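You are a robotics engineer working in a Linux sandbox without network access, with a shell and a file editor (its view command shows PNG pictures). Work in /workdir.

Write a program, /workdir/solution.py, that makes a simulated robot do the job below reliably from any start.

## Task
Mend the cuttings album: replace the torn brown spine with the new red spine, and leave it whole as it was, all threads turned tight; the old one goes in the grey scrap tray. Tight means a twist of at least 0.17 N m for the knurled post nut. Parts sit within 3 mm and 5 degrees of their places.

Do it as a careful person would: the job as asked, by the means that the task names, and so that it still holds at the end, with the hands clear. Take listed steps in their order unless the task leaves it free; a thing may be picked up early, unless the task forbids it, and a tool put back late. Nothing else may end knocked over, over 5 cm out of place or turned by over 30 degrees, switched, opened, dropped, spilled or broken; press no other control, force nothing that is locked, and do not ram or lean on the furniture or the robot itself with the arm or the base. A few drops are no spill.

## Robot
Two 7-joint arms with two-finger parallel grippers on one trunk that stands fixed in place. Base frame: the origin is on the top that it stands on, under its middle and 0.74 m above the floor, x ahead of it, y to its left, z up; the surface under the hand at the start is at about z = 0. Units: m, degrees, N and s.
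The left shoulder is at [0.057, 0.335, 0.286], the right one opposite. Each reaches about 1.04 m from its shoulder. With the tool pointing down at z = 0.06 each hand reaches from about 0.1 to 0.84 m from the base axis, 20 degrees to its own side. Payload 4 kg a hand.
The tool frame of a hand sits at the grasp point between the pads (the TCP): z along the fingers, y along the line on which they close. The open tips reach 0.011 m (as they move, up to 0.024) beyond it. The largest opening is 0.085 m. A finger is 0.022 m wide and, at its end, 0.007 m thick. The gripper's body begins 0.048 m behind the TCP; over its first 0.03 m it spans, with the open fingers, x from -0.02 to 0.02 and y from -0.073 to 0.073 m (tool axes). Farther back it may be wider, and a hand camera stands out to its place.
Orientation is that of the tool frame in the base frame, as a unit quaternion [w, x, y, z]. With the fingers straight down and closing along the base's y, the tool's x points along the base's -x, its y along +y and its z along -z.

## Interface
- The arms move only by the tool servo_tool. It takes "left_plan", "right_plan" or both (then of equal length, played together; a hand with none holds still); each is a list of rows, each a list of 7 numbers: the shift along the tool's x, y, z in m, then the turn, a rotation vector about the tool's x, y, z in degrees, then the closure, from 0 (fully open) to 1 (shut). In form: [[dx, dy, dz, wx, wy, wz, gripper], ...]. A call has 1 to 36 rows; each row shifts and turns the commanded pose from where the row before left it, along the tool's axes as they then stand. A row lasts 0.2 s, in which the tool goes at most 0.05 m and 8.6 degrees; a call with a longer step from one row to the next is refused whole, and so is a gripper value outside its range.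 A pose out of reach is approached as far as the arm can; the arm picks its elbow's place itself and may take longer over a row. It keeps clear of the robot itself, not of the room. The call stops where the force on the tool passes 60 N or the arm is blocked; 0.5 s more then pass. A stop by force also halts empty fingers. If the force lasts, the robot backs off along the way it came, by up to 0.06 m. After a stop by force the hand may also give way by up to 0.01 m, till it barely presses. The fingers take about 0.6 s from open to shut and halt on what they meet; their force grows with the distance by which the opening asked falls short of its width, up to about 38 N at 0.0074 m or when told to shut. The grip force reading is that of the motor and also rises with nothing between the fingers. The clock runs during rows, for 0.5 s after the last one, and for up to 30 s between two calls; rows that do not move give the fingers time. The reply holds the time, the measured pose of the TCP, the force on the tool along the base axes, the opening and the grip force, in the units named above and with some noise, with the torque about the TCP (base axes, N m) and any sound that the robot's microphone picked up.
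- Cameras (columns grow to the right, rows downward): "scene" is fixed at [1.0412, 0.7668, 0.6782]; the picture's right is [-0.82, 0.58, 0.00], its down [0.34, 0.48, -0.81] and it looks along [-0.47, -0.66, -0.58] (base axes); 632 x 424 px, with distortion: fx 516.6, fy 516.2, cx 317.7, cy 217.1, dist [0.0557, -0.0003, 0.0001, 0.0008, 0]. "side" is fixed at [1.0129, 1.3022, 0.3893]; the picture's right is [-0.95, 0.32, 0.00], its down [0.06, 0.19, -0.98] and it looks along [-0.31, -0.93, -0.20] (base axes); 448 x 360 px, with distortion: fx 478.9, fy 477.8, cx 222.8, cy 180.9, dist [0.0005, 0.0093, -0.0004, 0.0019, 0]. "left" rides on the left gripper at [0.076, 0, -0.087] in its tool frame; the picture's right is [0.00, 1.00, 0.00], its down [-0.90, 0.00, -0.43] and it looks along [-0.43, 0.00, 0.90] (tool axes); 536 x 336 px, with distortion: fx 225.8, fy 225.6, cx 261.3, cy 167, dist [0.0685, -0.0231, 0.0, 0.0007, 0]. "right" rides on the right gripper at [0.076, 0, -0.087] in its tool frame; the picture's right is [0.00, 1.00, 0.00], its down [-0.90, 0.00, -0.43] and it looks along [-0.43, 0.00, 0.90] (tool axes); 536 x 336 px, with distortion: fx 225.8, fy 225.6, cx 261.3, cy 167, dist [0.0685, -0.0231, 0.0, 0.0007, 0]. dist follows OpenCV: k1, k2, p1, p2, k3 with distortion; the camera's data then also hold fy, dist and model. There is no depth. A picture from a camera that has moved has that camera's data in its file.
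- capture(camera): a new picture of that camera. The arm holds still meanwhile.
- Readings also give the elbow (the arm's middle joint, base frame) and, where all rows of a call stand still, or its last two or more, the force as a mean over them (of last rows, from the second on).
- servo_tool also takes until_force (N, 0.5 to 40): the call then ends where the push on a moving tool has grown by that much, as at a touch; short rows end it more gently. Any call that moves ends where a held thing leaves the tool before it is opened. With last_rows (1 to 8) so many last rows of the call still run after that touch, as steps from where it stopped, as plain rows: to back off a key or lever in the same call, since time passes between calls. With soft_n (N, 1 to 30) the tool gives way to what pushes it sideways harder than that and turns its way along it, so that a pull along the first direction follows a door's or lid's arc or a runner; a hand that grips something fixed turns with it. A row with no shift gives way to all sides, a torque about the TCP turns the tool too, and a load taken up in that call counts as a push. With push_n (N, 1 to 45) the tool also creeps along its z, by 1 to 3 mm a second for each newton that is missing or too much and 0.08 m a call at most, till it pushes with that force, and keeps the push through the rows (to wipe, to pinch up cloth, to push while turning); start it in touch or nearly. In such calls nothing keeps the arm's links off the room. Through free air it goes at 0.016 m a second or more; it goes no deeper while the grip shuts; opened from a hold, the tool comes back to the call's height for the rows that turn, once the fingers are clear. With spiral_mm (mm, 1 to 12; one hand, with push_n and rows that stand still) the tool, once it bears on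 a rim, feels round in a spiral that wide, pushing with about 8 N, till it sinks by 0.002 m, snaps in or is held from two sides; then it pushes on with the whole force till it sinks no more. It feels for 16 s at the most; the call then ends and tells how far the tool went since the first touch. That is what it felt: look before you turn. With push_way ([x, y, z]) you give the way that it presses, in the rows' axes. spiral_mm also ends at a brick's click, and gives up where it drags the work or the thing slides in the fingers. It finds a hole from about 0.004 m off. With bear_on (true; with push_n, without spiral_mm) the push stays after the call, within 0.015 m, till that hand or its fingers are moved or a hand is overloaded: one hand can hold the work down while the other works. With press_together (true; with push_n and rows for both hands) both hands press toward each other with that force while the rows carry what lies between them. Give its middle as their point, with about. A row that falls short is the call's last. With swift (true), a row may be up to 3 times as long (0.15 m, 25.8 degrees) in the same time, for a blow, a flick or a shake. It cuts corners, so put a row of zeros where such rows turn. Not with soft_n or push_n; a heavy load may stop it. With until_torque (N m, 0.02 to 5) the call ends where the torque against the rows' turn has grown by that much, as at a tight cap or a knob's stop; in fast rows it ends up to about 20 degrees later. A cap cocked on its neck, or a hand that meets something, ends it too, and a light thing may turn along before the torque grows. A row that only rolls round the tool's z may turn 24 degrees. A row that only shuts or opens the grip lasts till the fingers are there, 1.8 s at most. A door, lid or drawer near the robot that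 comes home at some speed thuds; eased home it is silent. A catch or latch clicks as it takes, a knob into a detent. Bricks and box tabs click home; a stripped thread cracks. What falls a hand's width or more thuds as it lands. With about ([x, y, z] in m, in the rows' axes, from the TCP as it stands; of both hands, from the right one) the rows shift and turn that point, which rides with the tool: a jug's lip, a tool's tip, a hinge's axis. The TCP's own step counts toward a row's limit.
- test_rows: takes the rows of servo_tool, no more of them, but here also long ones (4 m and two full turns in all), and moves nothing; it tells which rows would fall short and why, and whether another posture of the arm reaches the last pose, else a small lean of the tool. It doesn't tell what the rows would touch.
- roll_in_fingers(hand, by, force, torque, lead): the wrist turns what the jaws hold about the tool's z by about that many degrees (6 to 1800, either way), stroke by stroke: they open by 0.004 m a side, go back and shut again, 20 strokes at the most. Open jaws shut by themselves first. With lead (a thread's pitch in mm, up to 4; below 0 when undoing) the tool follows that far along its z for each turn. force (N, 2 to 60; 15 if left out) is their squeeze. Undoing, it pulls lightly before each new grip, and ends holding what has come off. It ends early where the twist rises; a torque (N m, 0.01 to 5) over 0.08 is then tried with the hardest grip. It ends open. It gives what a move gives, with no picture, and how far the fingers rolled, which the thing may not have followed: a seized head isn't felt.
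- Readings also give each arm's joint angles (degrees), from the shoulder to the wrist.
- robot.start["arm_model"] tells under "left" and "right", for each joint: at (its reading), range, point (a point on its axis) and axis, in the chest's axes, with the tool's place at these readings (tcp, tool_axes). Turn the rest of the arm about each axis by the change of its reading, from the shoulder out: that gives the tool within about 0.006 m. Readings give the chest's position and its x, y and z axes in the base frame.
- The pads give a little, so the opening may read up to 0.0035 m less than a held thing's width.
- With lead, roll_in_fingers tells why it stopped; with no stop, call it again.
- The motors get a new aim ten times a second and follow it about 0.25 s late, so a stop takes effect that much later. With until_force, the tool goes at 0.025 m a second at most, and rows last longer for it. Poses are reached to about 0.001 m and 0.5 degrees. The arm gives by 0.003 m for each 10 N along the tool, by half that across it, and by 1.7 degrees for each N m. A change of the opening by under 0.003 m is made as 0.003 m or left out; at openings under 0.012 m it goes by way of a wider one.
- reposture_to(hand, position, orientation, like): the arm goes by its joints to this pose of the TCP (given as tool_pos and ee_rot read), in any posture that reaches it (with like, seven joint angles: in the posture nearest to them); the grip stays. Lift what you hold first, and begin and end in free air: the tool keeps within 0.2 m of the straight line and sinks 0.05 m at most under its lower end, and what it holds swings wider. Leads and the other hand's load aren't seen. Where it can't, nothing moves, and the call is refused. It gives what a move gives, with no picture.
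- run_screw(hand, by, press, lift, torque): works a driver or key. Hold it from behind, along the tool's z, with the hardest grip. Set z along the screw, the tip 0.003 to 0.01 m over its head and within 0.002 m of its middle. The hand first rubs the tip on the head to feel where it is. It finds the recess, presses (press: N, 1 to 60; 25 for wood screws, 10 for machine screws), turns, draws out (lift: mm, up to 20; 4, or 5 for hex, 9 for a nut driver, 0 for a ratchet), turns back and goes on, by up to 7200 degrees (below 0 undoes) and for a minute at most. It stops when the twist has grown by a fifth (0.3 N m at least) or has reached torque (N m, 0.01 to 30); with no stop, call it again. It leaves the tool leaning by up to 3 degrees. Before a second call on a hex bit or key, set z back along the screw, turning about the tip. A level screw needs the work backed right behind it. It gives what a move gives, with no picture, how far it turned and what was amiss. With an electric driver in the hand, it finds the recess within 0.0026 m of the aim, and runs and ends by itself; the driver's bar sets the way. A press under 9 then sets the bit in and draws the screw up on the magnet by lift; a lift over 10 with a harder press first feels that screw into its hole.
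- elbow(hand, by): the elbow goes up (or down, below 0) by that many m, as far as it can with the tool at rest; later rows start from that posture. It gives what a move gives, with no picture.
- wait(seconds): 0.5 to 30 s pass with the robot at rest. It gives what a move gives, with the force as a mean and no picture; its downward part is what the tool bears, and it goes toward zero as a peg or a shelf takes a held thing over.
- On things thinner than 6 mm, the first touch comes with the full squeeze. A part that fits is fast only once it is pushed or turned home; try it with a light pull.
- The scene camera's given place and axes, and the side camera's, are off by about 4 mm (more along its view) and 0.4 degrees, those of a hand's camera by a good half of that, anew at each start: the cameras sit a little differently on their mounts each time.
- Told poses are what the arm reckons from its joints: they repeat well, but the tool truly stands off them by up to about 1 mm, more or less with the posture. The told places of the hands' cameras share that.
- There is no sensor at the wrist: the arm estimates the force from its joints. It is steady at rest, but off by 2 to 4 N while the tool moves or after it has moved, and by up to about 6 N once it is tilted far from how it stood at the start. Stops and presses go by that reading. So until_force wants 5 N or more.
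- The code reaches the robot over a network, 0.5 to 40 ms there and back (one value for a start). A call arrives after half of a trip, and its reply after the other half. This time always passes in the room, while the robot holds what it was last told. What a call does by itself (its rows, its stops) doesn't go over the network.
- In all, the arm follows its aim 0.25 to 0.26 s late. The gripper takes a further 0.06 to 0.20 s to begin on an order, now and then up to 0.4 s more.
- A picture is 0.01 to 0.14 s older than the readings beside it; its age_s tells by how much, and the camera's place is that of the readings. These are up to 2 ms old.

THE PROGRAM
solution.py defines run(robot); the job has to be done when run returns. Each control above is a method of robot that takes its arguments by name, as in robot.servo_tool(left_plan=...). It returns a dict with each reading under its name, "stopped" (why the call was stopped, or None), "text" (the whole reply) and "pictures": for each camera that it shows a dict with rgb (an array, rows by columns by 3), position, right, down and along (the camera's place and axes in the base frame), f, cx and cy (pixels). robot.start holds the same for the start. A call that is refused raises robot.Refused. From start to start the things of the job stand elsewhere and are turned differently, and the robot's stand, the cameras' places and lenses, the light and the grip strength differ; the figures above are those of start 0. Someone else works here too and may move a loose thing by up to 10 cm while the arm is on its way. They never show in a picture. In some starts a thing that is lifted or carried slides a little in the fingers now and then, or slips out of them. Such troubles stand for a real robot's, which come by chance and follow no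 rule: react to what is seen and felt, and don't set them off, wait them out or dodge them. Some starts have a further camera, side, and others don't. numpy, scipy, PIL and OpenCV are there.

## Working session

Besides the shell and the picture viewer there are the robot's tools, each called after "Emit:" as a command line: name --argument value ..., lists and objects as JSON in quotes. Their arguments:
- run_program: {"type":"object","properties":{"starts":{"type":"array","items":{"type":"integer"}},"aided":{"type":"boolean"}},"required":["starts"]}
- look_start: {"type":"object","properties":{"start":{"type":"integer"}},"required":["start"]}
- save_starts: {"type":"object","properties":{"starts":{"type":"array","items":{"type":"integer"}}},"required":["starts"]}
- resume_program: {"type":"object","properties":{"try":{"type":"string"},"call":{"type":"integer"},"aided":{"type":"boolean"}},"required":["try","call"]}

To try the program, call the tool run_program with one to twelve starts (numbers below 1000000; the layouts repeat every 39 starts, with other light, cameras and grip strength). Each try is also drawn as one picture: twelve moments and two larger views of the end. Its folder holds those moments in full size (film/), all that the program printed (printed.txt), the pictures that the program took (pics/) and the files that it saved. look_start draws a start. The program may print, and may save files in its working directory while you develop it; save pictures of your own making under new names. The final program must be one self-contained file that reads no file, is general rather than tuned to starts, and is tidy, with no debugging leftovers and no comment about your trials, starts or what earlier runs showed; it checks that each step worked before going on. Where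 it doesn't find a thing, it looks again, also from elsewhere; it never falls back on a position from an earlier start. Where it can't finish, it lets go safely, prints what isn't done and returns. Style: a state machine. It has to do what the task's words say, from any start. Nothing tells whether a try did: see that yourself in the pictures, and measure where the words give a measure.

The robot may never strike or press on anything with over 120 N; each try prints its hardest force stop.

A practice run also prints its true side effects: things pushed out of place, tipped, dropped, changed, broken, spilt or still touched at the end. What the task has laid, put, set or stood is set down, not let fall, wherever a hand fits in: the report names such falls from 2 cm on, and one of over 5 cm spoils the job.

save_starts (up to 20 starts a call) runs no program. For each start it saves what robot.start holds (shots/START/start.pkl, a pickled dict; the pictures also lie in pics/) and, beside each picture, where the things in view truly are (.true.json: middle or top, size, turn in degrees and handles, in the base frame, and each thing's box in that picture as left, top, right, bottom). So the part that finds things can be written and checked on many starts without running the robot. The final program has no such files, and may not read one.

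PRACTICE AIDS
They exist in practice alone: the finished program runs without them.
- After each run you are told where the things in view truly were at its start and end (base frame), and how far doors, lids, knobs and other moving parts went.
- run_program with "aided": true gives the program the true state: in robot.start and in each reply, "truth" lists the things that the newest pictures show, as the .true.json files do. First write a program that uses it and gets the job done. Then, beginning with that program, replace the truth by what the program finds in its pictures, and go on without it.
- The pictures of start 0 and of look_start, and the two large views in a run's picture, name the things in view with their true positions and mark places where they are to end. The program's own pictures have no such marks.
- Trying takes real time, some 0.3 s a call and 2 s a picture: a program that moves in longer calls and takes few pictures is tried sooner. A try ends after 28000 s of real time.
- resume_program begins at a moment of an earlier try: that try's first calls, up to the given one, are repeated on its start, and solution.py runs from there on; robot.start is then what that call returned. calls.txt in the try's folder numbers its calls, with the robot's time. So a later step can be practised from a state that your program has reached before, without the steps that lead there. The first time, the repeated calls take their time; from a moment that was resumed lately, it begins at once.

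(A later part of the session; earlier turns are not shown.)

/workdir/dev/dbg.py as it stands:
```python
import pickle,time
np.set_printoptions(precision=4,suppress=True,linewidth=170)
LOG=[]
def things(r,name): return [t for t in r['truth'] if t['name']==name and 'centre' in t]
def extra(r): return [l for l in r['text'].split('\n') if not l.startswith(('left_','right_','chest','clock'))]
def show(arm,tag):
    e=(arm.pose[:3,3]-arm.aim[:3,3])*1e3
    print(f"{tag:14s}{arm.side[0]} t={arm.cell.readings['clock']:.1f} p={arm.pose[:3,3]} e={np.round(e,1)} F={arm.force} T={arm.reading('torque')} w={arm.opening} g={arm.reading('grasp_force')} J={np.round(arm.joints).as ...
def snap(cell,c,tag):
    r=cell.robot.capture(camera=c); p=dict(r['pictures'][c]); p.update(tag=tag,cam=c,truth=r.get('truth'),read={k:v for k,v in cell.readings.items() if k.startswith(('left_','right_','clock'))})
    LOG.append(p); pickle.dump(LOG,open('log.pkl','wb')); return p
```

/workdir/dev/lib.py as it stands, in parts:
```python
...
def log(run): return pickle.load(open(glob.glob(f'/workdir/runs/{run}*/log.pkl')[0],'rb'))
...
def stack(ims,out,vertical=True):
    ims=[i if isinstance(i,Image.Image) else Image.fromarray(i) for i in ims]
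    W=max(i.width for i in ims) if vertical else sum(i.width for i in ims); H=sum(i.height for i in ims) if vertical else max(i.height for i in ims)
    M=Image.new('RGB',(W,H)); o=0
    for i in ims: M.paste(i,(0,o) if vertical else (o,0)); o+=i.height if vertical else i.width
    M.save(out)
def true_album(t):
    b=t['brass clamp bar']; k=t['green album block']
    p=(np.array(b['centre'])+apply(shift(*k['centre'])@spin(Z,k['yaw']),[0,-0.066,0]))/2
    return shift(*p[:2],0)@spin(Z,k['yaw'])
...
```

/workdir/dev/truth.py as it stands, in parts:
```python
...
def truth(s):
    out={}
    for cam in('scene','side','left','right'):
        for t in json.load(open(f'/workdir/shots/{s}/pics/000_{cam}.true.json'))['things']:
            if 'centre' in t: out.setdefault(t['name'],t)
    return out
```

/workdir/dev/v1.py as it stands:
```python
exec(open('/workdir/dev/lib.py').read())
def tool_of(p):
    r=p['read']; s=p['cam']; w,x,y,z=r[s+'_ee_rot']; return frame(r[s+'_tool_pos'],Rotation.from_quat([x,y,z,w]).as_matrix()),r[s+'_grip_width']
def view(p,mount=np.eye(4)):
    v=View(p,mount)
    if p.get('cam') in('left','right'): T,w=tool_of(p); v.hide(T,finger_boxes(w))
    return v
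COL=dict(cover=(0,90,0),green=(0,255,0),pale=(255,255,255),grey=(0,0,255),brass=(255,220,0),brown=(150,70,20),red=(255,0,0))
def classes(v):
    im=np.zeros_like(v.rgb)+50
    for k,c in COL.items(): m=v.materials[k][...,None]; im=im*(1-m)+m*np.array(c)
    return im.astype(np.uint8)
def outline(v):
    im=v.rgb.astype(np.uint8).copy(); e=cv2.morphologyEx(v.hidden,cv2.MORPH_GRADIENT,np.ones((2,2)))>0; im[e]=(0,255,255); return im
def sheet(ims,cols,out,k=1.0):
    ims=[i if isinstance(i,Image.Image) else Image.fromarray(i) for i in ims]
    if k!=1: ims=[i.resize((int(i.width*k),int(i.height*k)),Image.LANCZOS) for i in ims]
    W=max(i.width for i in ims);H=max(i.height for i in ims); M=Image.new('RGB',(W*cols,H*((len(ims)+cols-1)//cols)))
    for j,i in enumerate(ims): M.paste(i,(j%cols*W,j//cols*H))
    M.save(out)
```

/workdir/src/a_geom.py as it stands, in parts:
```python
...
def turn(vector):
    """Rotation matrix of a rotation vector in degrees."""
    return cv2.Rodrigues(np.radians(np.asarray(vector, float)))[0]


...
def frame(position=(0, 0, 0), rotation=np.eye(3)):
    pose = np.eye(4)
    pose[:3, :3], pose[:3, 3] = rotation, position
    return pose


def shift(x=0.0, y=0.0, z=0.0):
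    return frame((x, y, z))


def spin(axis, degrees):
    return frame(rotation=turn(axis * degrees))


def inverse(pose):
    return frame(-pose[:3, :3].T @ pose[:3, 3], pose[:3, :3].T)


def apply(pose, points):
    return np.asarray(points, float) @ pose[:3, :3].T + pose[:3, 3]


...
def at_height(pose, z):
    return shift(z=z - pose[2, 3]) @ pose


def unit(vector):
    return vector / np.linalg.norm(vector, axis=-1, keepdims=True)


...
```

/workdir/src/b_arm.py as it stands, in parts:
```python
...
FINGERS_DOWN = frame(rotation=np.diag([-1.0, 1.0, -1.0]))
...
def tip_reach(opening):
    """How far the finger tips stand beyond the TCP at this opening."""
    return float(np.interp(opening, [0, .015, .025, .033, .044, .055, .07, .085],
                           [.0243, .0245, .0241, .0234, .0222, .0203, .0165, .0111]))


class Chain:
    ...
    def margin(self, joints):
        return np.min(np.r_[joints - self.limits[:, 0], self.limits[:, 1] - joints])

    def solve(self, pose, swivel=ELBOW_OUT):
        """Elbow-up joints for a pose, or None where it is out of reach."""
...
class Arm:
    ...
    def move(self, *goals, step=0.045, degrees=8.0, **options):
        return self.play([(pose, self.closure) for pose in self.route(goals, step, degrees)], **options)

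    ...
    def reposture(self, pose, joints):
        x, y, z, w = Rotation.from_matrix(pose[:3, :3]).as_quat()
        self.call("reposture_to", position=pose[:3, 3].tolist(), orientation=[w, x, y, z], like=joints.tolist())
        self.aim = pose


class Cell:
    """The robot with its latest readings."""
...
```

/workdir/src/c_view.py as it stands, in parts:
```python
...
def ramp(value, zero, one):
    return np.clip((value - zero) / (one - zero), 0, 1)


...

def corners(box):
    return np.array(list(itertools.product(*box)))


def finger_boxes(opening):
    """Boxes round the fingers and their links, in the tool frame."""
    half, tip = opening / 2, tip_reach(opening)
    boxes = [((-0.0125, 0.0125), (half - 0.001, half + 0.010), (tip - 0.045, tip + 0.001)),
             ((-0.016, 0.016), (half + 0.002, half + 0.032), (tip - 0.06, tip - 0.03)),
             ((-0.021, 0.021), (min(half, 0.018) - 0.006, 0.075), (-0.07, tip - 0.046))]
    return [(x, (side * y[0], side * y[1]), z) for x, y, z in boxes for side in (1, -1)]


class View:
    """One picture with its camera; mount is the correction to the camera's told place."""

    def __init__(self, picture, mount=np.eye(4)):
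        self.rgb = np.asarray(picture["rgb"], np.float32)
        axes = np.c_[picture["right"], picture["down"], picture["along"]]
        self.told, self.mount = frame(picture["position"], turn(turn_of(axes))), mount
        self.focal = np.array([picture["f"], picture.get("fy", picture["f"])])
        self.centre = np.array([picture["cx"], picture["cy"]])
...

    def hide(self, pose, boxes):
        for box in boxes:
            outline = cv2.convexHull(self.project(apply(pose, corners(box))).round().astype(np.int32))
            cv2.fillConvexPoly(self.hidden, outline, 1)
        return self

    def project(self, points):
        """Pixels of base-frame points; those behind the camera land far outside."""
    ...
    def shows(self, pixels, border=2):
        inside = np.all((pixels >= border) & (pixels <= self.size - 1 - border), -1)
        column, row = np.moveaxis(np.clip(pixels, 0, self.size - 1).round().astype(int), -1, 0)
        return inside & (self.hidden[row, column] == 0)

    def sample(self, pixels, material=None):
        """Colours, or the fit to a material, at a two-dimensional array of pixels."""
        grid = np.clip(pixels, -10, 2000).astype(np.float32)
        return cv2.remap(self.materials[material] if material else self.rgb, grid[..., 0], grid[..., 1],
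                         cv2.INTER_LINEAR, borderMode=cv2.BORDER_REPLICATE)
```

View /workdir/tmp/a.png

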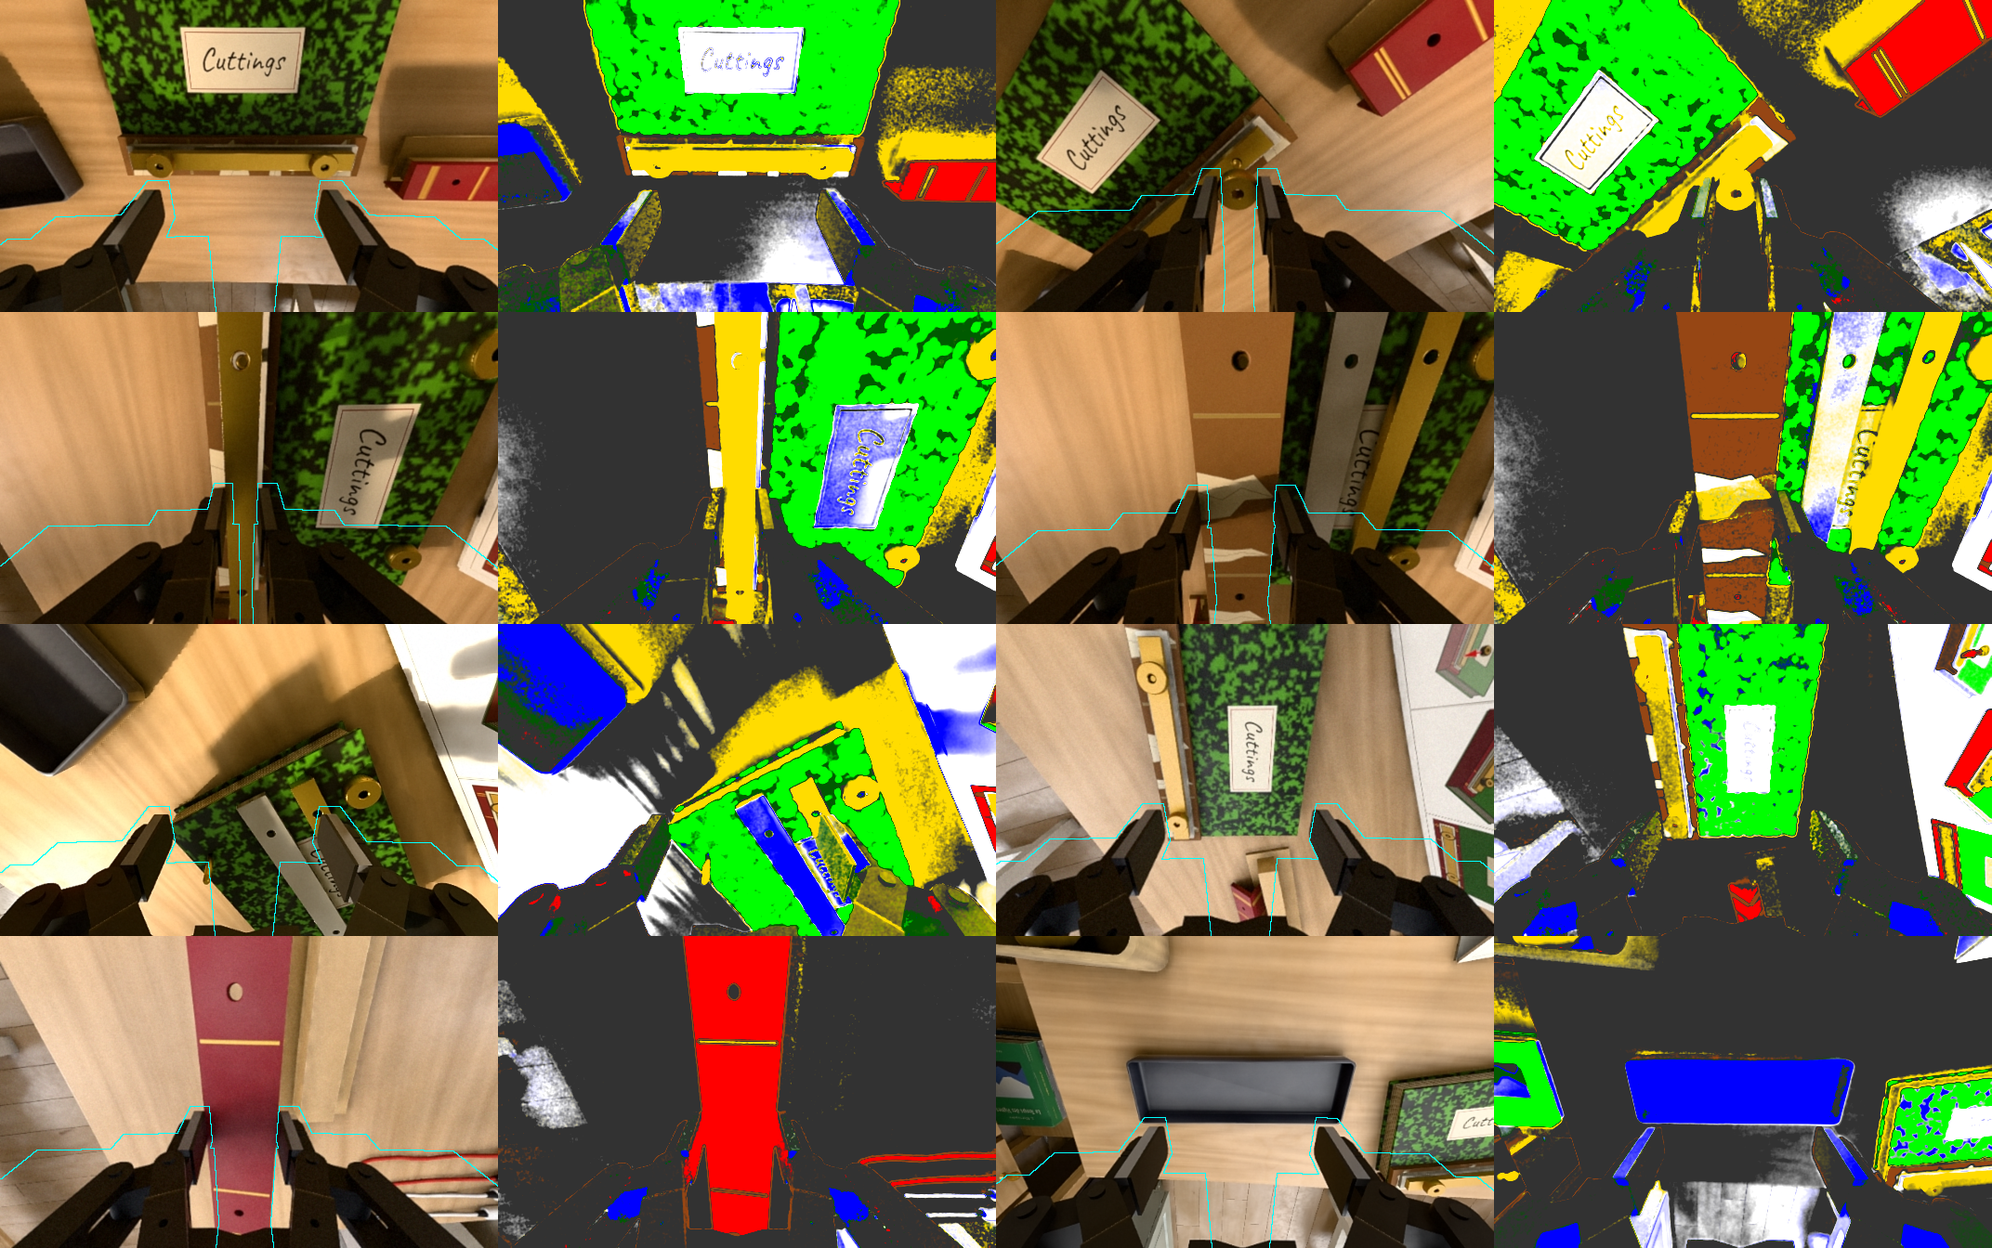

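```bash
cd /workdir && python3 - <<'EOF'
s=open('src/c_view.py').read()
a=s.index('def corners(box)'); b=s.index('class View')
s=s[:a]+'''def finger_hulls(opening):
    """Corner points of the two fingers and their links, in the tool frame."""
    half, tip = opening / 2, tip_reach(opening)
    pad = [(half, tip), (half + 0.008, tip), (half, tip - 0.04), (half + 0.012, tip - 0.04)]
    link = [(half, tip - 0.038), (half + 0.013, tip - 0.034), (half + 0.036, tip - 0.05), (0.07, -0.065),
            (min(half, 0.024), -0.065)]
    return [[(x, side * y, z) for y, z in outline for x in (-width, width)]
            for outline, width in ((pad, 0.0115), (link, 0.015)) for side in (1, -1)]


'''+s[b:]
s=s.replace('''    def hide(self, pose, boxes):
        for box in boxes:
            outline = cv2.convexHull(self.project(apply(pose, corners(box))).round().astype(np.int32))
            cv2.fillConvexPoly(self.hidden, outline, 1)
        return self
''','''    def hide(self, pose, hulls):
        for hull in hulls:
            outline = cv2.convexHull(self.project(apply(pose, hull)).round().astype(np.int32))
            cv2.fillConvexPoly(self.hidden, outline, 1)
            cv2.polylines(self.hidden, [outline], True, 1, 5)
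        return self
''')
open('src/c_view.py','w').write(s)
s=open('dev/v1.py').read().replace('finger_boxes','finger_hulls'); open('dev/v1.py','w').write(s)
EOF
cat > src/d_shape.py <<'EOF'
# ---------------------------------------------------------------- shapes

POST_X, POST_TOP, COVER_TOP = 0.075, 0.060, 0.032


class Shape:
    """Points on the edges of a thing, and the boxes that it fills, in its own frame."""

    def __init__(self, material, length, width, middle=0.0):
        self.material, self.length, self.width, self.middle = material, length, width, middle
        self.points, self.tangents, self.outward = (np.zeros((0, 3)) for _ in range(3))
        self.faces, self.inside, self.detail, self.boxes = np.zeros((0, 2, 3)), np.zeros(0, "U8"), np.zeros(0, bool), []

    def add(self, points, tangents, outward, faces=(0, 0), material=None, detail=False):
        """Edge points. With two faces an edge counts on the outline only, without them wherever it shows."""
        def each(value):
            return np.broadcast_to(value, np.shape(points))
        self.points = np.r_[self.points, points]
        self.tangents = np.r_[self.tangents, each(tangents)]
        self.outward = np.r_[self.outward, each(outward)]
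        self.faces = np.r_[self.faces, np.stack([each(face) for face in faces], 1)]
        self.inside = np.r_[self.inside, [material or self.material] * len(points)]
        self.detail = np.r_[self.detail, [detail] * len(points)]
        return self

    def line(self, a, b, outward, spacing=0.003, **options):
        a, b = np.array(a, float), np.array(b, float)
        count = int(np.ceil(np.linalg.norm(b - a) / spacing))
        return self.add(a + np.outer((np.arange(count) + 0.5) / count, b - a), unit(b - a), outward, **options)

    def prism(self, section, length):
        """The outline of a (y, z) section, given counter-clockwise, drawn out along x."""
        section = np.c_[np.zeros(len(section)), section]
        for before, corner, after in zip(np.roll(section, 1, 0), section, np.roll(section, -1, 0)):
            first, second = unit(np.cross(corner - before, X)), unit(np.cross(after - corner, X))
            if np.cross(first, second)[0] > 0:
                self.line(corner - X * length / 2, corner + X * length / 2, first + second, faces=(first, second))
            for end in (X, -X):
                self.line(corner + end * length / 2, after + end * length / 2, second + end, 0.002,
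                          faces=(second, end), detail=True)
        return self

    def slab(self, length, y, z):
        self.boxes.append(((-length / 2, y[0], z[0]), (length / 2, y[1], z[1])))
        return self.prism([(y[0], z[0]), (y[1], z[0]), (y[1], z[1]), (y[0], z[1])], length)

    def ring(self, centre, radius, count, face=None, hole=False):
        angles = np.linspace(0, 2 * np.pi, count, endpoint=False)
        radial = np.c_[np.cos(angles), np.sin(angles), np.zeros(count)]
        points, tangents = centre + radius * radial, np.cross(Z, radial)
        if face is None:
            return self.add(points, tangents, -radial if hole else radial, detail=hole)
        return self.add(points, tangents, radial + face, faces=(radial, face))

    def post_holes(self):
        for side in (1, -1):
            self.ring(X * side * POST_X, 0.0036, 20, hole=True)
        return self

    def patch(self, x, y, z, material):
        for end, sign in zip((0, 1), (-1, 1)):
            self.line((x[0], y[end], z), (x[1], y[end], z), sign * Y, 0.002, material=material)
            self.line((x[end], y[0], z), (x[end], y[1], z), sign * X, 0.002, material=material)
        return self


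def flat_part(material, length, width, thickness):
    return Shape(material, length, width).slab(length, (-width / 2, width / 2), (-thickness, 0)).post_holes()


def spine_part(material):
    shape = Shape(material, 0.24, 0.044, -0.002).post_holes()
    shape.prism([(-0.024, -0.034), (-0.020, -0.034), (-0.020, -0.008), (0.020, -0.008), (0.020, 0), (-0.024, 0)], 0.24)
    shape.boxes = [((-0.12, -0.024, -0.008), (0.12, 0.020, 0)), ((-0.12, -0.024, -0.034), (0.12, -0.020, 0))]
    if material == "red":
        for x, side in itertools.product((0.053, -0.053), (1, -1)):
            shape.line((x + side * 0.0013, -0.021, 0), (x + side * 0.0013, 0.017, 0), -side * X, 0.002, detail=True)
    return shape


ALBUM = Shape("cover", 0.24, 0.13, 0.086).slab(0.24, (-0.019, 0.151), (0.029, COVER_TOP))
ALBUM.patch((-0.05, 0.05), (0.062, 0.112), COVER_TOP, "pale").boxes.append(((-0.118, -0.019, 0), (0.118, 0.149, 0.03)))
TRAY = Shape("grey", 0.29, 0.095).slab(0.29, (-0.0475, 0.0475), (0, 0.03))
NUT = Shape("brass", 0.025, 0.025).ring(0, 0.0125, 48, Z).ring(-0.01 * Z, 0.0125, 48, -Z).ring(0, 0.0038, 20, hole=True)
NUT.boxes.append(((-0.011, -0.011, -0.01), (0.011, 0.011, 0)))
BAR = flat_part("brass", 0.21, 0.018, 0.008)
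STRIP = flat_part("pale", 0.22, 0.026, 0.006)
BROWN_SPINE, RED_SPINE = spine_part("brown"), spine_part("red")


EOF
cat > src/e_fit.py <<'EOF'
# ---------------------------------------------------------------- measuring

def behind(points, eye, shape, pose):
    """Which points the boxes of a shape hide from the eye."""
    start, ends = apply(inverse(pose), eye), apply(inverse(pose), points)
    hidden = np.zeros(len(points), bool)
    for low, high in shape.boxes:
        cuts = (np.array([low, high])[:, None] + [[[2e-4]], [[-2e-4]]] - start) / (ends - start + 1e-12)
        enter, leave = cuts.min(0).max(1), cuts.max(0).min(1)
        hidden |= (enter < leave) & (enter < 1) & (leave > 0)
    return hidden


class Trace:
    """The edges of a shape that a view should show, and how strongly it shows one beside each."""

    def __init__(self, view, shape, pose, reach, others=()):
        eye, rotation = view.pose[:3, 3], pose[:3, :3]
        points = apply(pose, shape.points)
        facing = np.einsum("nfk,nk->nf", shape.faces @ rotation.T, eye - points)
        keep = (facing.prod(1) <= 0) & view.shows(view.project(points), 4)
        for other, where in [(shape, pose), *others]:
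            keep[keep] = ~behind(points[keep], eye, other, where)
        self.points, self.detail = points[keep], shape.detail[keep]
        self.pixels = view.project(self.points)
        slopes = np.stack([view.project(self.points + 1e-4 * axis) - self.pixels for axis in np.eye(3)], -1) / 1e-4
        along, out = (np.einsum("nik,nk->ni", slopes, way[keep] @ rotation.T) for way in (shape.tangents, shape.outward))
        self.normals = unit(along[:, ::-1] * [1, -1] + 1e-9)
        self.normals *= np.where((self.normals * out).sum(1) < 0, -1, 1)[:, None]
        self.gradient = np.einsum("ni,nik->nk", self.normals, slopes)
        self.offsets = np.arange(-2 * reach, 2 * reach + 1) / 2
        self.strength = self.profile(view, shape.inside[keep]) if keep.any() else np.zeros((0, len(self.offsets)))

    def profile(self, view, inside):
        steps = np.arange(2 * self.offsets[0] - 4, 2 * self.offsets[-1] + 5) / 2
        grid = self.pixels[:, None] + steps[:, None] * self.normals[:, None]
        aside = (self.normals[:, ::-1] * [1, -1])[:, None]
        colour = sum(view.sample(grid + side * aside) for side in (-1, 0, 1)) / 3
        inner, outer = colour[:, 2:-6], colour[:, 6:-2]
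        self.contrast = np.linalg.norm(outer - inner, axis=-1)
        fit = np.zeros(grid.shape[:2])
        for material in set(inside):
            fit[inside == material] = view.sample(grid[inside == material], material)
        relative = self.contrast / (0.5 * np.linalg.norm(outer + inner, axis=-1) + 60)
        gate = (0.1 + 0.9 * fit[:, :-8]) * (1 - 0.5 * fit[:, 8:]) * view.shows(grid[:, 4:-4])
        return np.tanh(relative / 0.2) * gate

    def nearest(self):
        """Offset in pixels and strength of the likeliest edge beside each point."""
        left, middle, right = self.contrast[:, :-2], self.contrast[:, 1:-1], self.contrast[:, 2:]
        score = self.strength[:, 1:-1] * (middle >= left) * (middle > right)
        best = np.argmax(score * np.exp(-(self.offsets[1:-1] / self.offsets[-1]) ** 2), 1)
        left, middle, right, score = (value[np.arange(len(best)), best] for value in (left, middle, right, score))
        fraction = 0.25 * (right - left) / np.maximum(2 * middle - left - right, 1e-6)
        return self.offsets[best + 1] + np.clip(fraction, -0.25, 0.25), score


def support(views, shape, pose, others=()):
    """Shares of all the edge points in view, and of the ends, holes and bands among them, that lie on an edge."""
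    traces = [Trace(view, shape, pose, 1, others) for view in views]
    found = np.concatenate([ramp(trace.strength.max(1), 0.1, 0.4) for trace in traces])
    detail = np.concatenate([trace.detail for trace in traces])
    return found.sum() / max(len(found), 20), found[detail].sum() / max(detail.sum(), 10)


def nudge(change):
    return frame(change[:3], turn(np.degrees(change[3:6])))


def in_radians(spread):
    return np.r_[spread[:3], np.radians(spread[3:])]


def fit_edges(views, shape, guess, spread, reaches, others=(), mount_spread=None):
    """The pose near a guess at which the shape's edges lie on those in the views.

    spread is the doubt about the guess: m along, then degrees about, the shape's axes.
    With mount_spread the views' common camera mount is corrected too.
    """
    doubt = np.r_[in_radians(spread), in_radians(mount_spread or [0] * 6)]
    state, pose, mount = np.zeros(12), guess, views[0].mount
    for reach in reaches:
        rows, misses, weights = [], [], []
        for view in views:
            trace = Trace(view, shape, pose, reach, others)
            if len(trace.points):
                blocks = []
                for body, sign in ((pose, 1), (view.pose, -1)):
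                    push = sign * trace.gradient @ body[:3, :3]
                    blocks += [push, np.cross(apply(inverse(body), trace.points), push)]
                miss, weight = trace.nearest()
                rows.append(np.hstack(blocks) * doubt)
                misses.append(miss)
                weights.append(weight)
        if not rows:
            break
        rows, misses, weights = np.vstack(rows), np.concatenate(misses), np.concatenate(weights)
        step = np.zeros(12)
        for scale in np.geomspace(reach, max(0.5, reach / 6), 6):
            weight = weights / (1 + ((misses - rows @ step) / scale) ** 2) ** 2 / max(1.0, scale) ** 2 / 2
            step = np.linalg.solve((rows.T * weight) @ rows + np.eye(12), (rows.T * weight) @ misses - state)
        state += step
        pose = guess @ nudge(state[:6] * doubt[:6])
        if mount_spread:
            for view in views:
                view.mount = mount @ nudge(state[6:] * doubt[6:])
    return pose


EOF
cat >> dev/v1.py <<'EOF'
def draw(v,items,k=2,reach=3):
    im=Image.fromarray(v.rgb.astype(np.uint8)).resize((v.size[0]*k,v.size[1]*k),Image.LANCZOS); d=ImageDraw.Draw(im)
    for shape,pose,others in items:
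        t=Trace(v,shape,pose,reach,others)
        if not len(t.points): continue
        m,w=t.nearest()
        for p,mm,ww in zip(t.pixels,m,w):
            u=(p+0.5)*k-0.5; c='cyan' if abs(mm)<0.8 and ww>0.15 else 'magenta'
            d.ellipse([u[0]-1,u[1]-1,u[0]+1,u[1]+1],fill=c)
    return im
def ps(P): 
    e=Rotation.from_matrix(P[:3,:3]).as_euler('ZYX',degrees=True); return '%7.2f %7.2f %6.2f  yaw %7.2f pitch %5.2f roll %6.2f'%(*(P[:3,3]*1e3),*e)
EOF
python3 - <<'EOF'
exec(open('/workdir/dev/v1.py').read())
import time
L=log('005'); V=[view(p) for p in L[:4]]; A0=true_album(truth(6)); print(ps(A0))
t=time.time()
oth=lambda A:[(BROWN_SPINE,A@shift(z=.04)),(STRIP,A@shift(z=.046)),(BAR,A@shift(z=.054))]
A=fit_edges(V,ALBUM,A0,[.01,.01,0,0,0,3],[12,8,4,3,2,2],oth(A0),[.003,.003,.004,.4,.4,.4]); print(time.time()-t)
print(ps(A),'| mount',ps(V[0].mount),support(V,ALBUM,A,oth(A)))
for v in V: print(ps(fit_edges([v],ALBUM,A,[.01,.01,0,0,0,3],[3,2],oth(A))))
sheet([draw(v,[(ALBUM,A,oth(A)),(BAR,A@shift(z=.054),[]),(NUT,A@shift(.075,0,.064),[]),(NUT,A@shift(-.075,0,.064),[])]) for v in V],2,'tmp/a.png',0.9)
EOF
```

```text
 494.99  125.08   0.00  yaw   91.00 pitch  0.00 roll   0.00
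0.04771757125854492
 496.06  124.10   0.00  yaw   90.93 pitch  0.00 roll   0.00 | mount    0.69    0.74   3.83  yaw   -0.02 pitch  0.03 roll  -0.00 (np.float64(0.9945281695814946), np.float64(0.9818983253526784))
 496.13  124.16   0.00  yaw   90.97 pitch  0.00 roll   0.00
 496.05  123.61   0.00  yaw   90.78 pitch  0.00 roll   0.00
 495.88  123.91   0.00  yaw   90.81 pitch  0.00 roll   0.00
 496.07  124.61   0.00  yaw   91.15 pitch  0.00 roll   0.00
```

View /workdir/tmp/a.png

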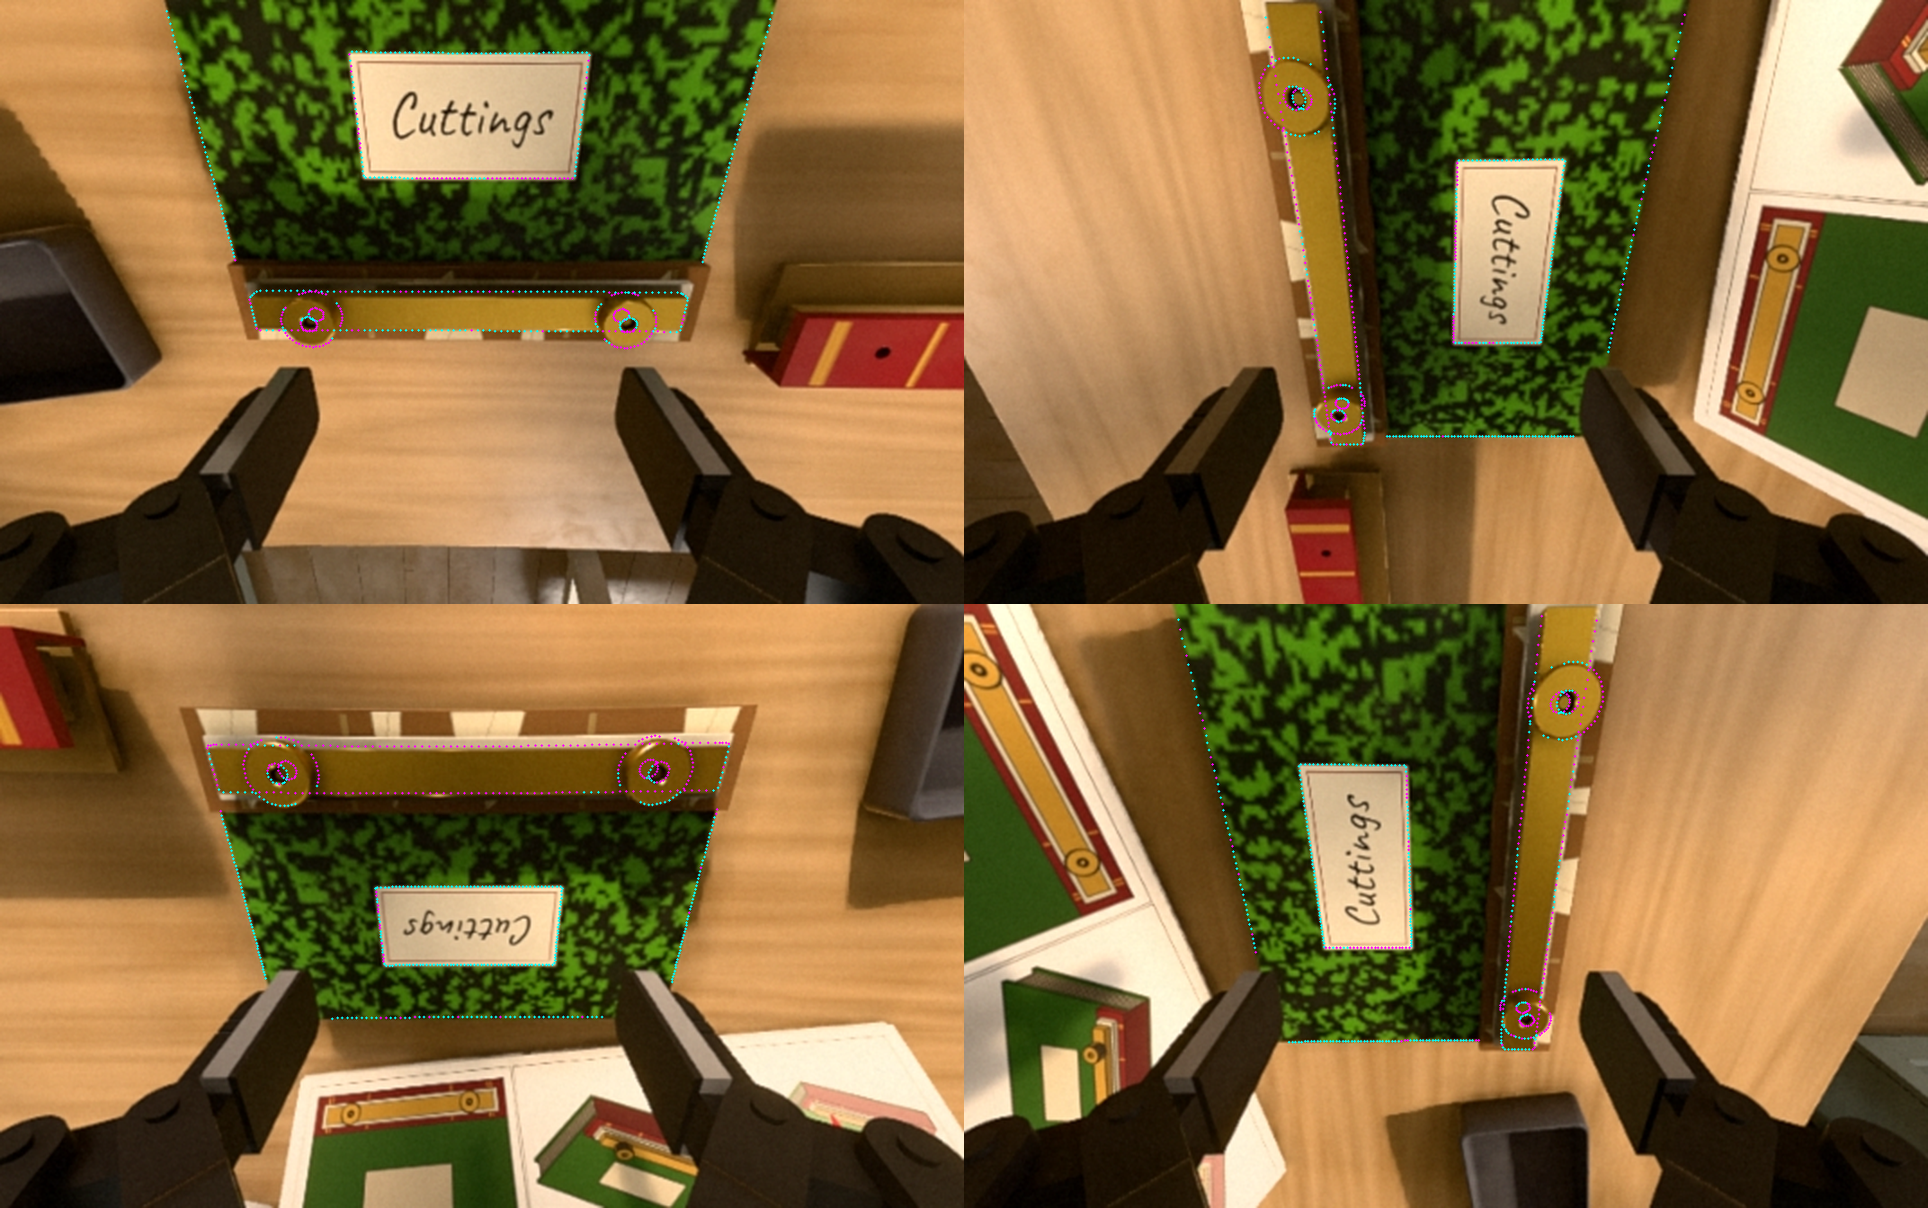

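```bash
cd /workdir && cat > dev/e8.py <<'EOF'
def run(robot):
    cell=Cell(robot)
    bar=things(robot.start,'brass clamp bar')[0]; A=shift(*bar['centre'][:2],0)@spin(Z,bar['yaw'])
    for side,sg in (('left',1),('right',-1)):
        arm=cell.arms[side]; other=cell.arms['right' if sg>0 else 'left']
        other.move(at_height(other.aim,0.3),shift(0.42,-0.42*sg,0.3)@other.aim@shift(*-np.zeros(3))@frame() if False else frame((0.42,-0.42*sg,0.3),other.aim[:3,:3]))
        n=0
        for yaw,x,y,z in ((-90,0,0.0,0.17),(-90,0,0.01,0.11),(-45,0,0.03,0.14),(0,0,0.05,0.18),(0,0,0.0,0.105),(0,0.075,0,0.11),(45,0,0.06,0.13),(90,0,0.06,0.17),(90,0,0.04,0.11),(135,0,0.05,0.14),(180,0,0.05,0.17),(180,0,0,0.105),(180,-0.075,0,0.11)):
            g=A@shift(x,y,z)@spin(Z,yaw if sg>0 else yaw-90)@FINGERS_DOWN; q=arm.chain.solve(g)
            if q is None or arm.chain.margin(q)<6: continue
            if n%3==0: arm.reposture(g,q)
            else: arm.move(g)
            n+=1; snap(cell,side,'cal')
        arm.move(at_height(arm.aim,0.2))
        t=things(robot.start,'new red spine' if sg>0 else 'grey scrap tray')
        if t:
            T=shift(*t[0]['centre'][:2],0)@spin(Z,t[0]['yaw']%180)
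            for y,z in ((0.06,0.2),(0,0.13)):
                g=T@shift(-0.02,y,z)@FINGERS_DOWN if sg>0 else T@shift(0.02,y,z)@spin(Z,180)@FINGERS_DOWN
                if arm.chain.solve(g) is not None: arm.move(g); snap(cell,side,'red' if sg>0 else 'tray')
EOF
cat src/a_geom.py src/b_arm.py dev/dbg.py dev/e8.py > solution.py
```

```text
(no output)
```

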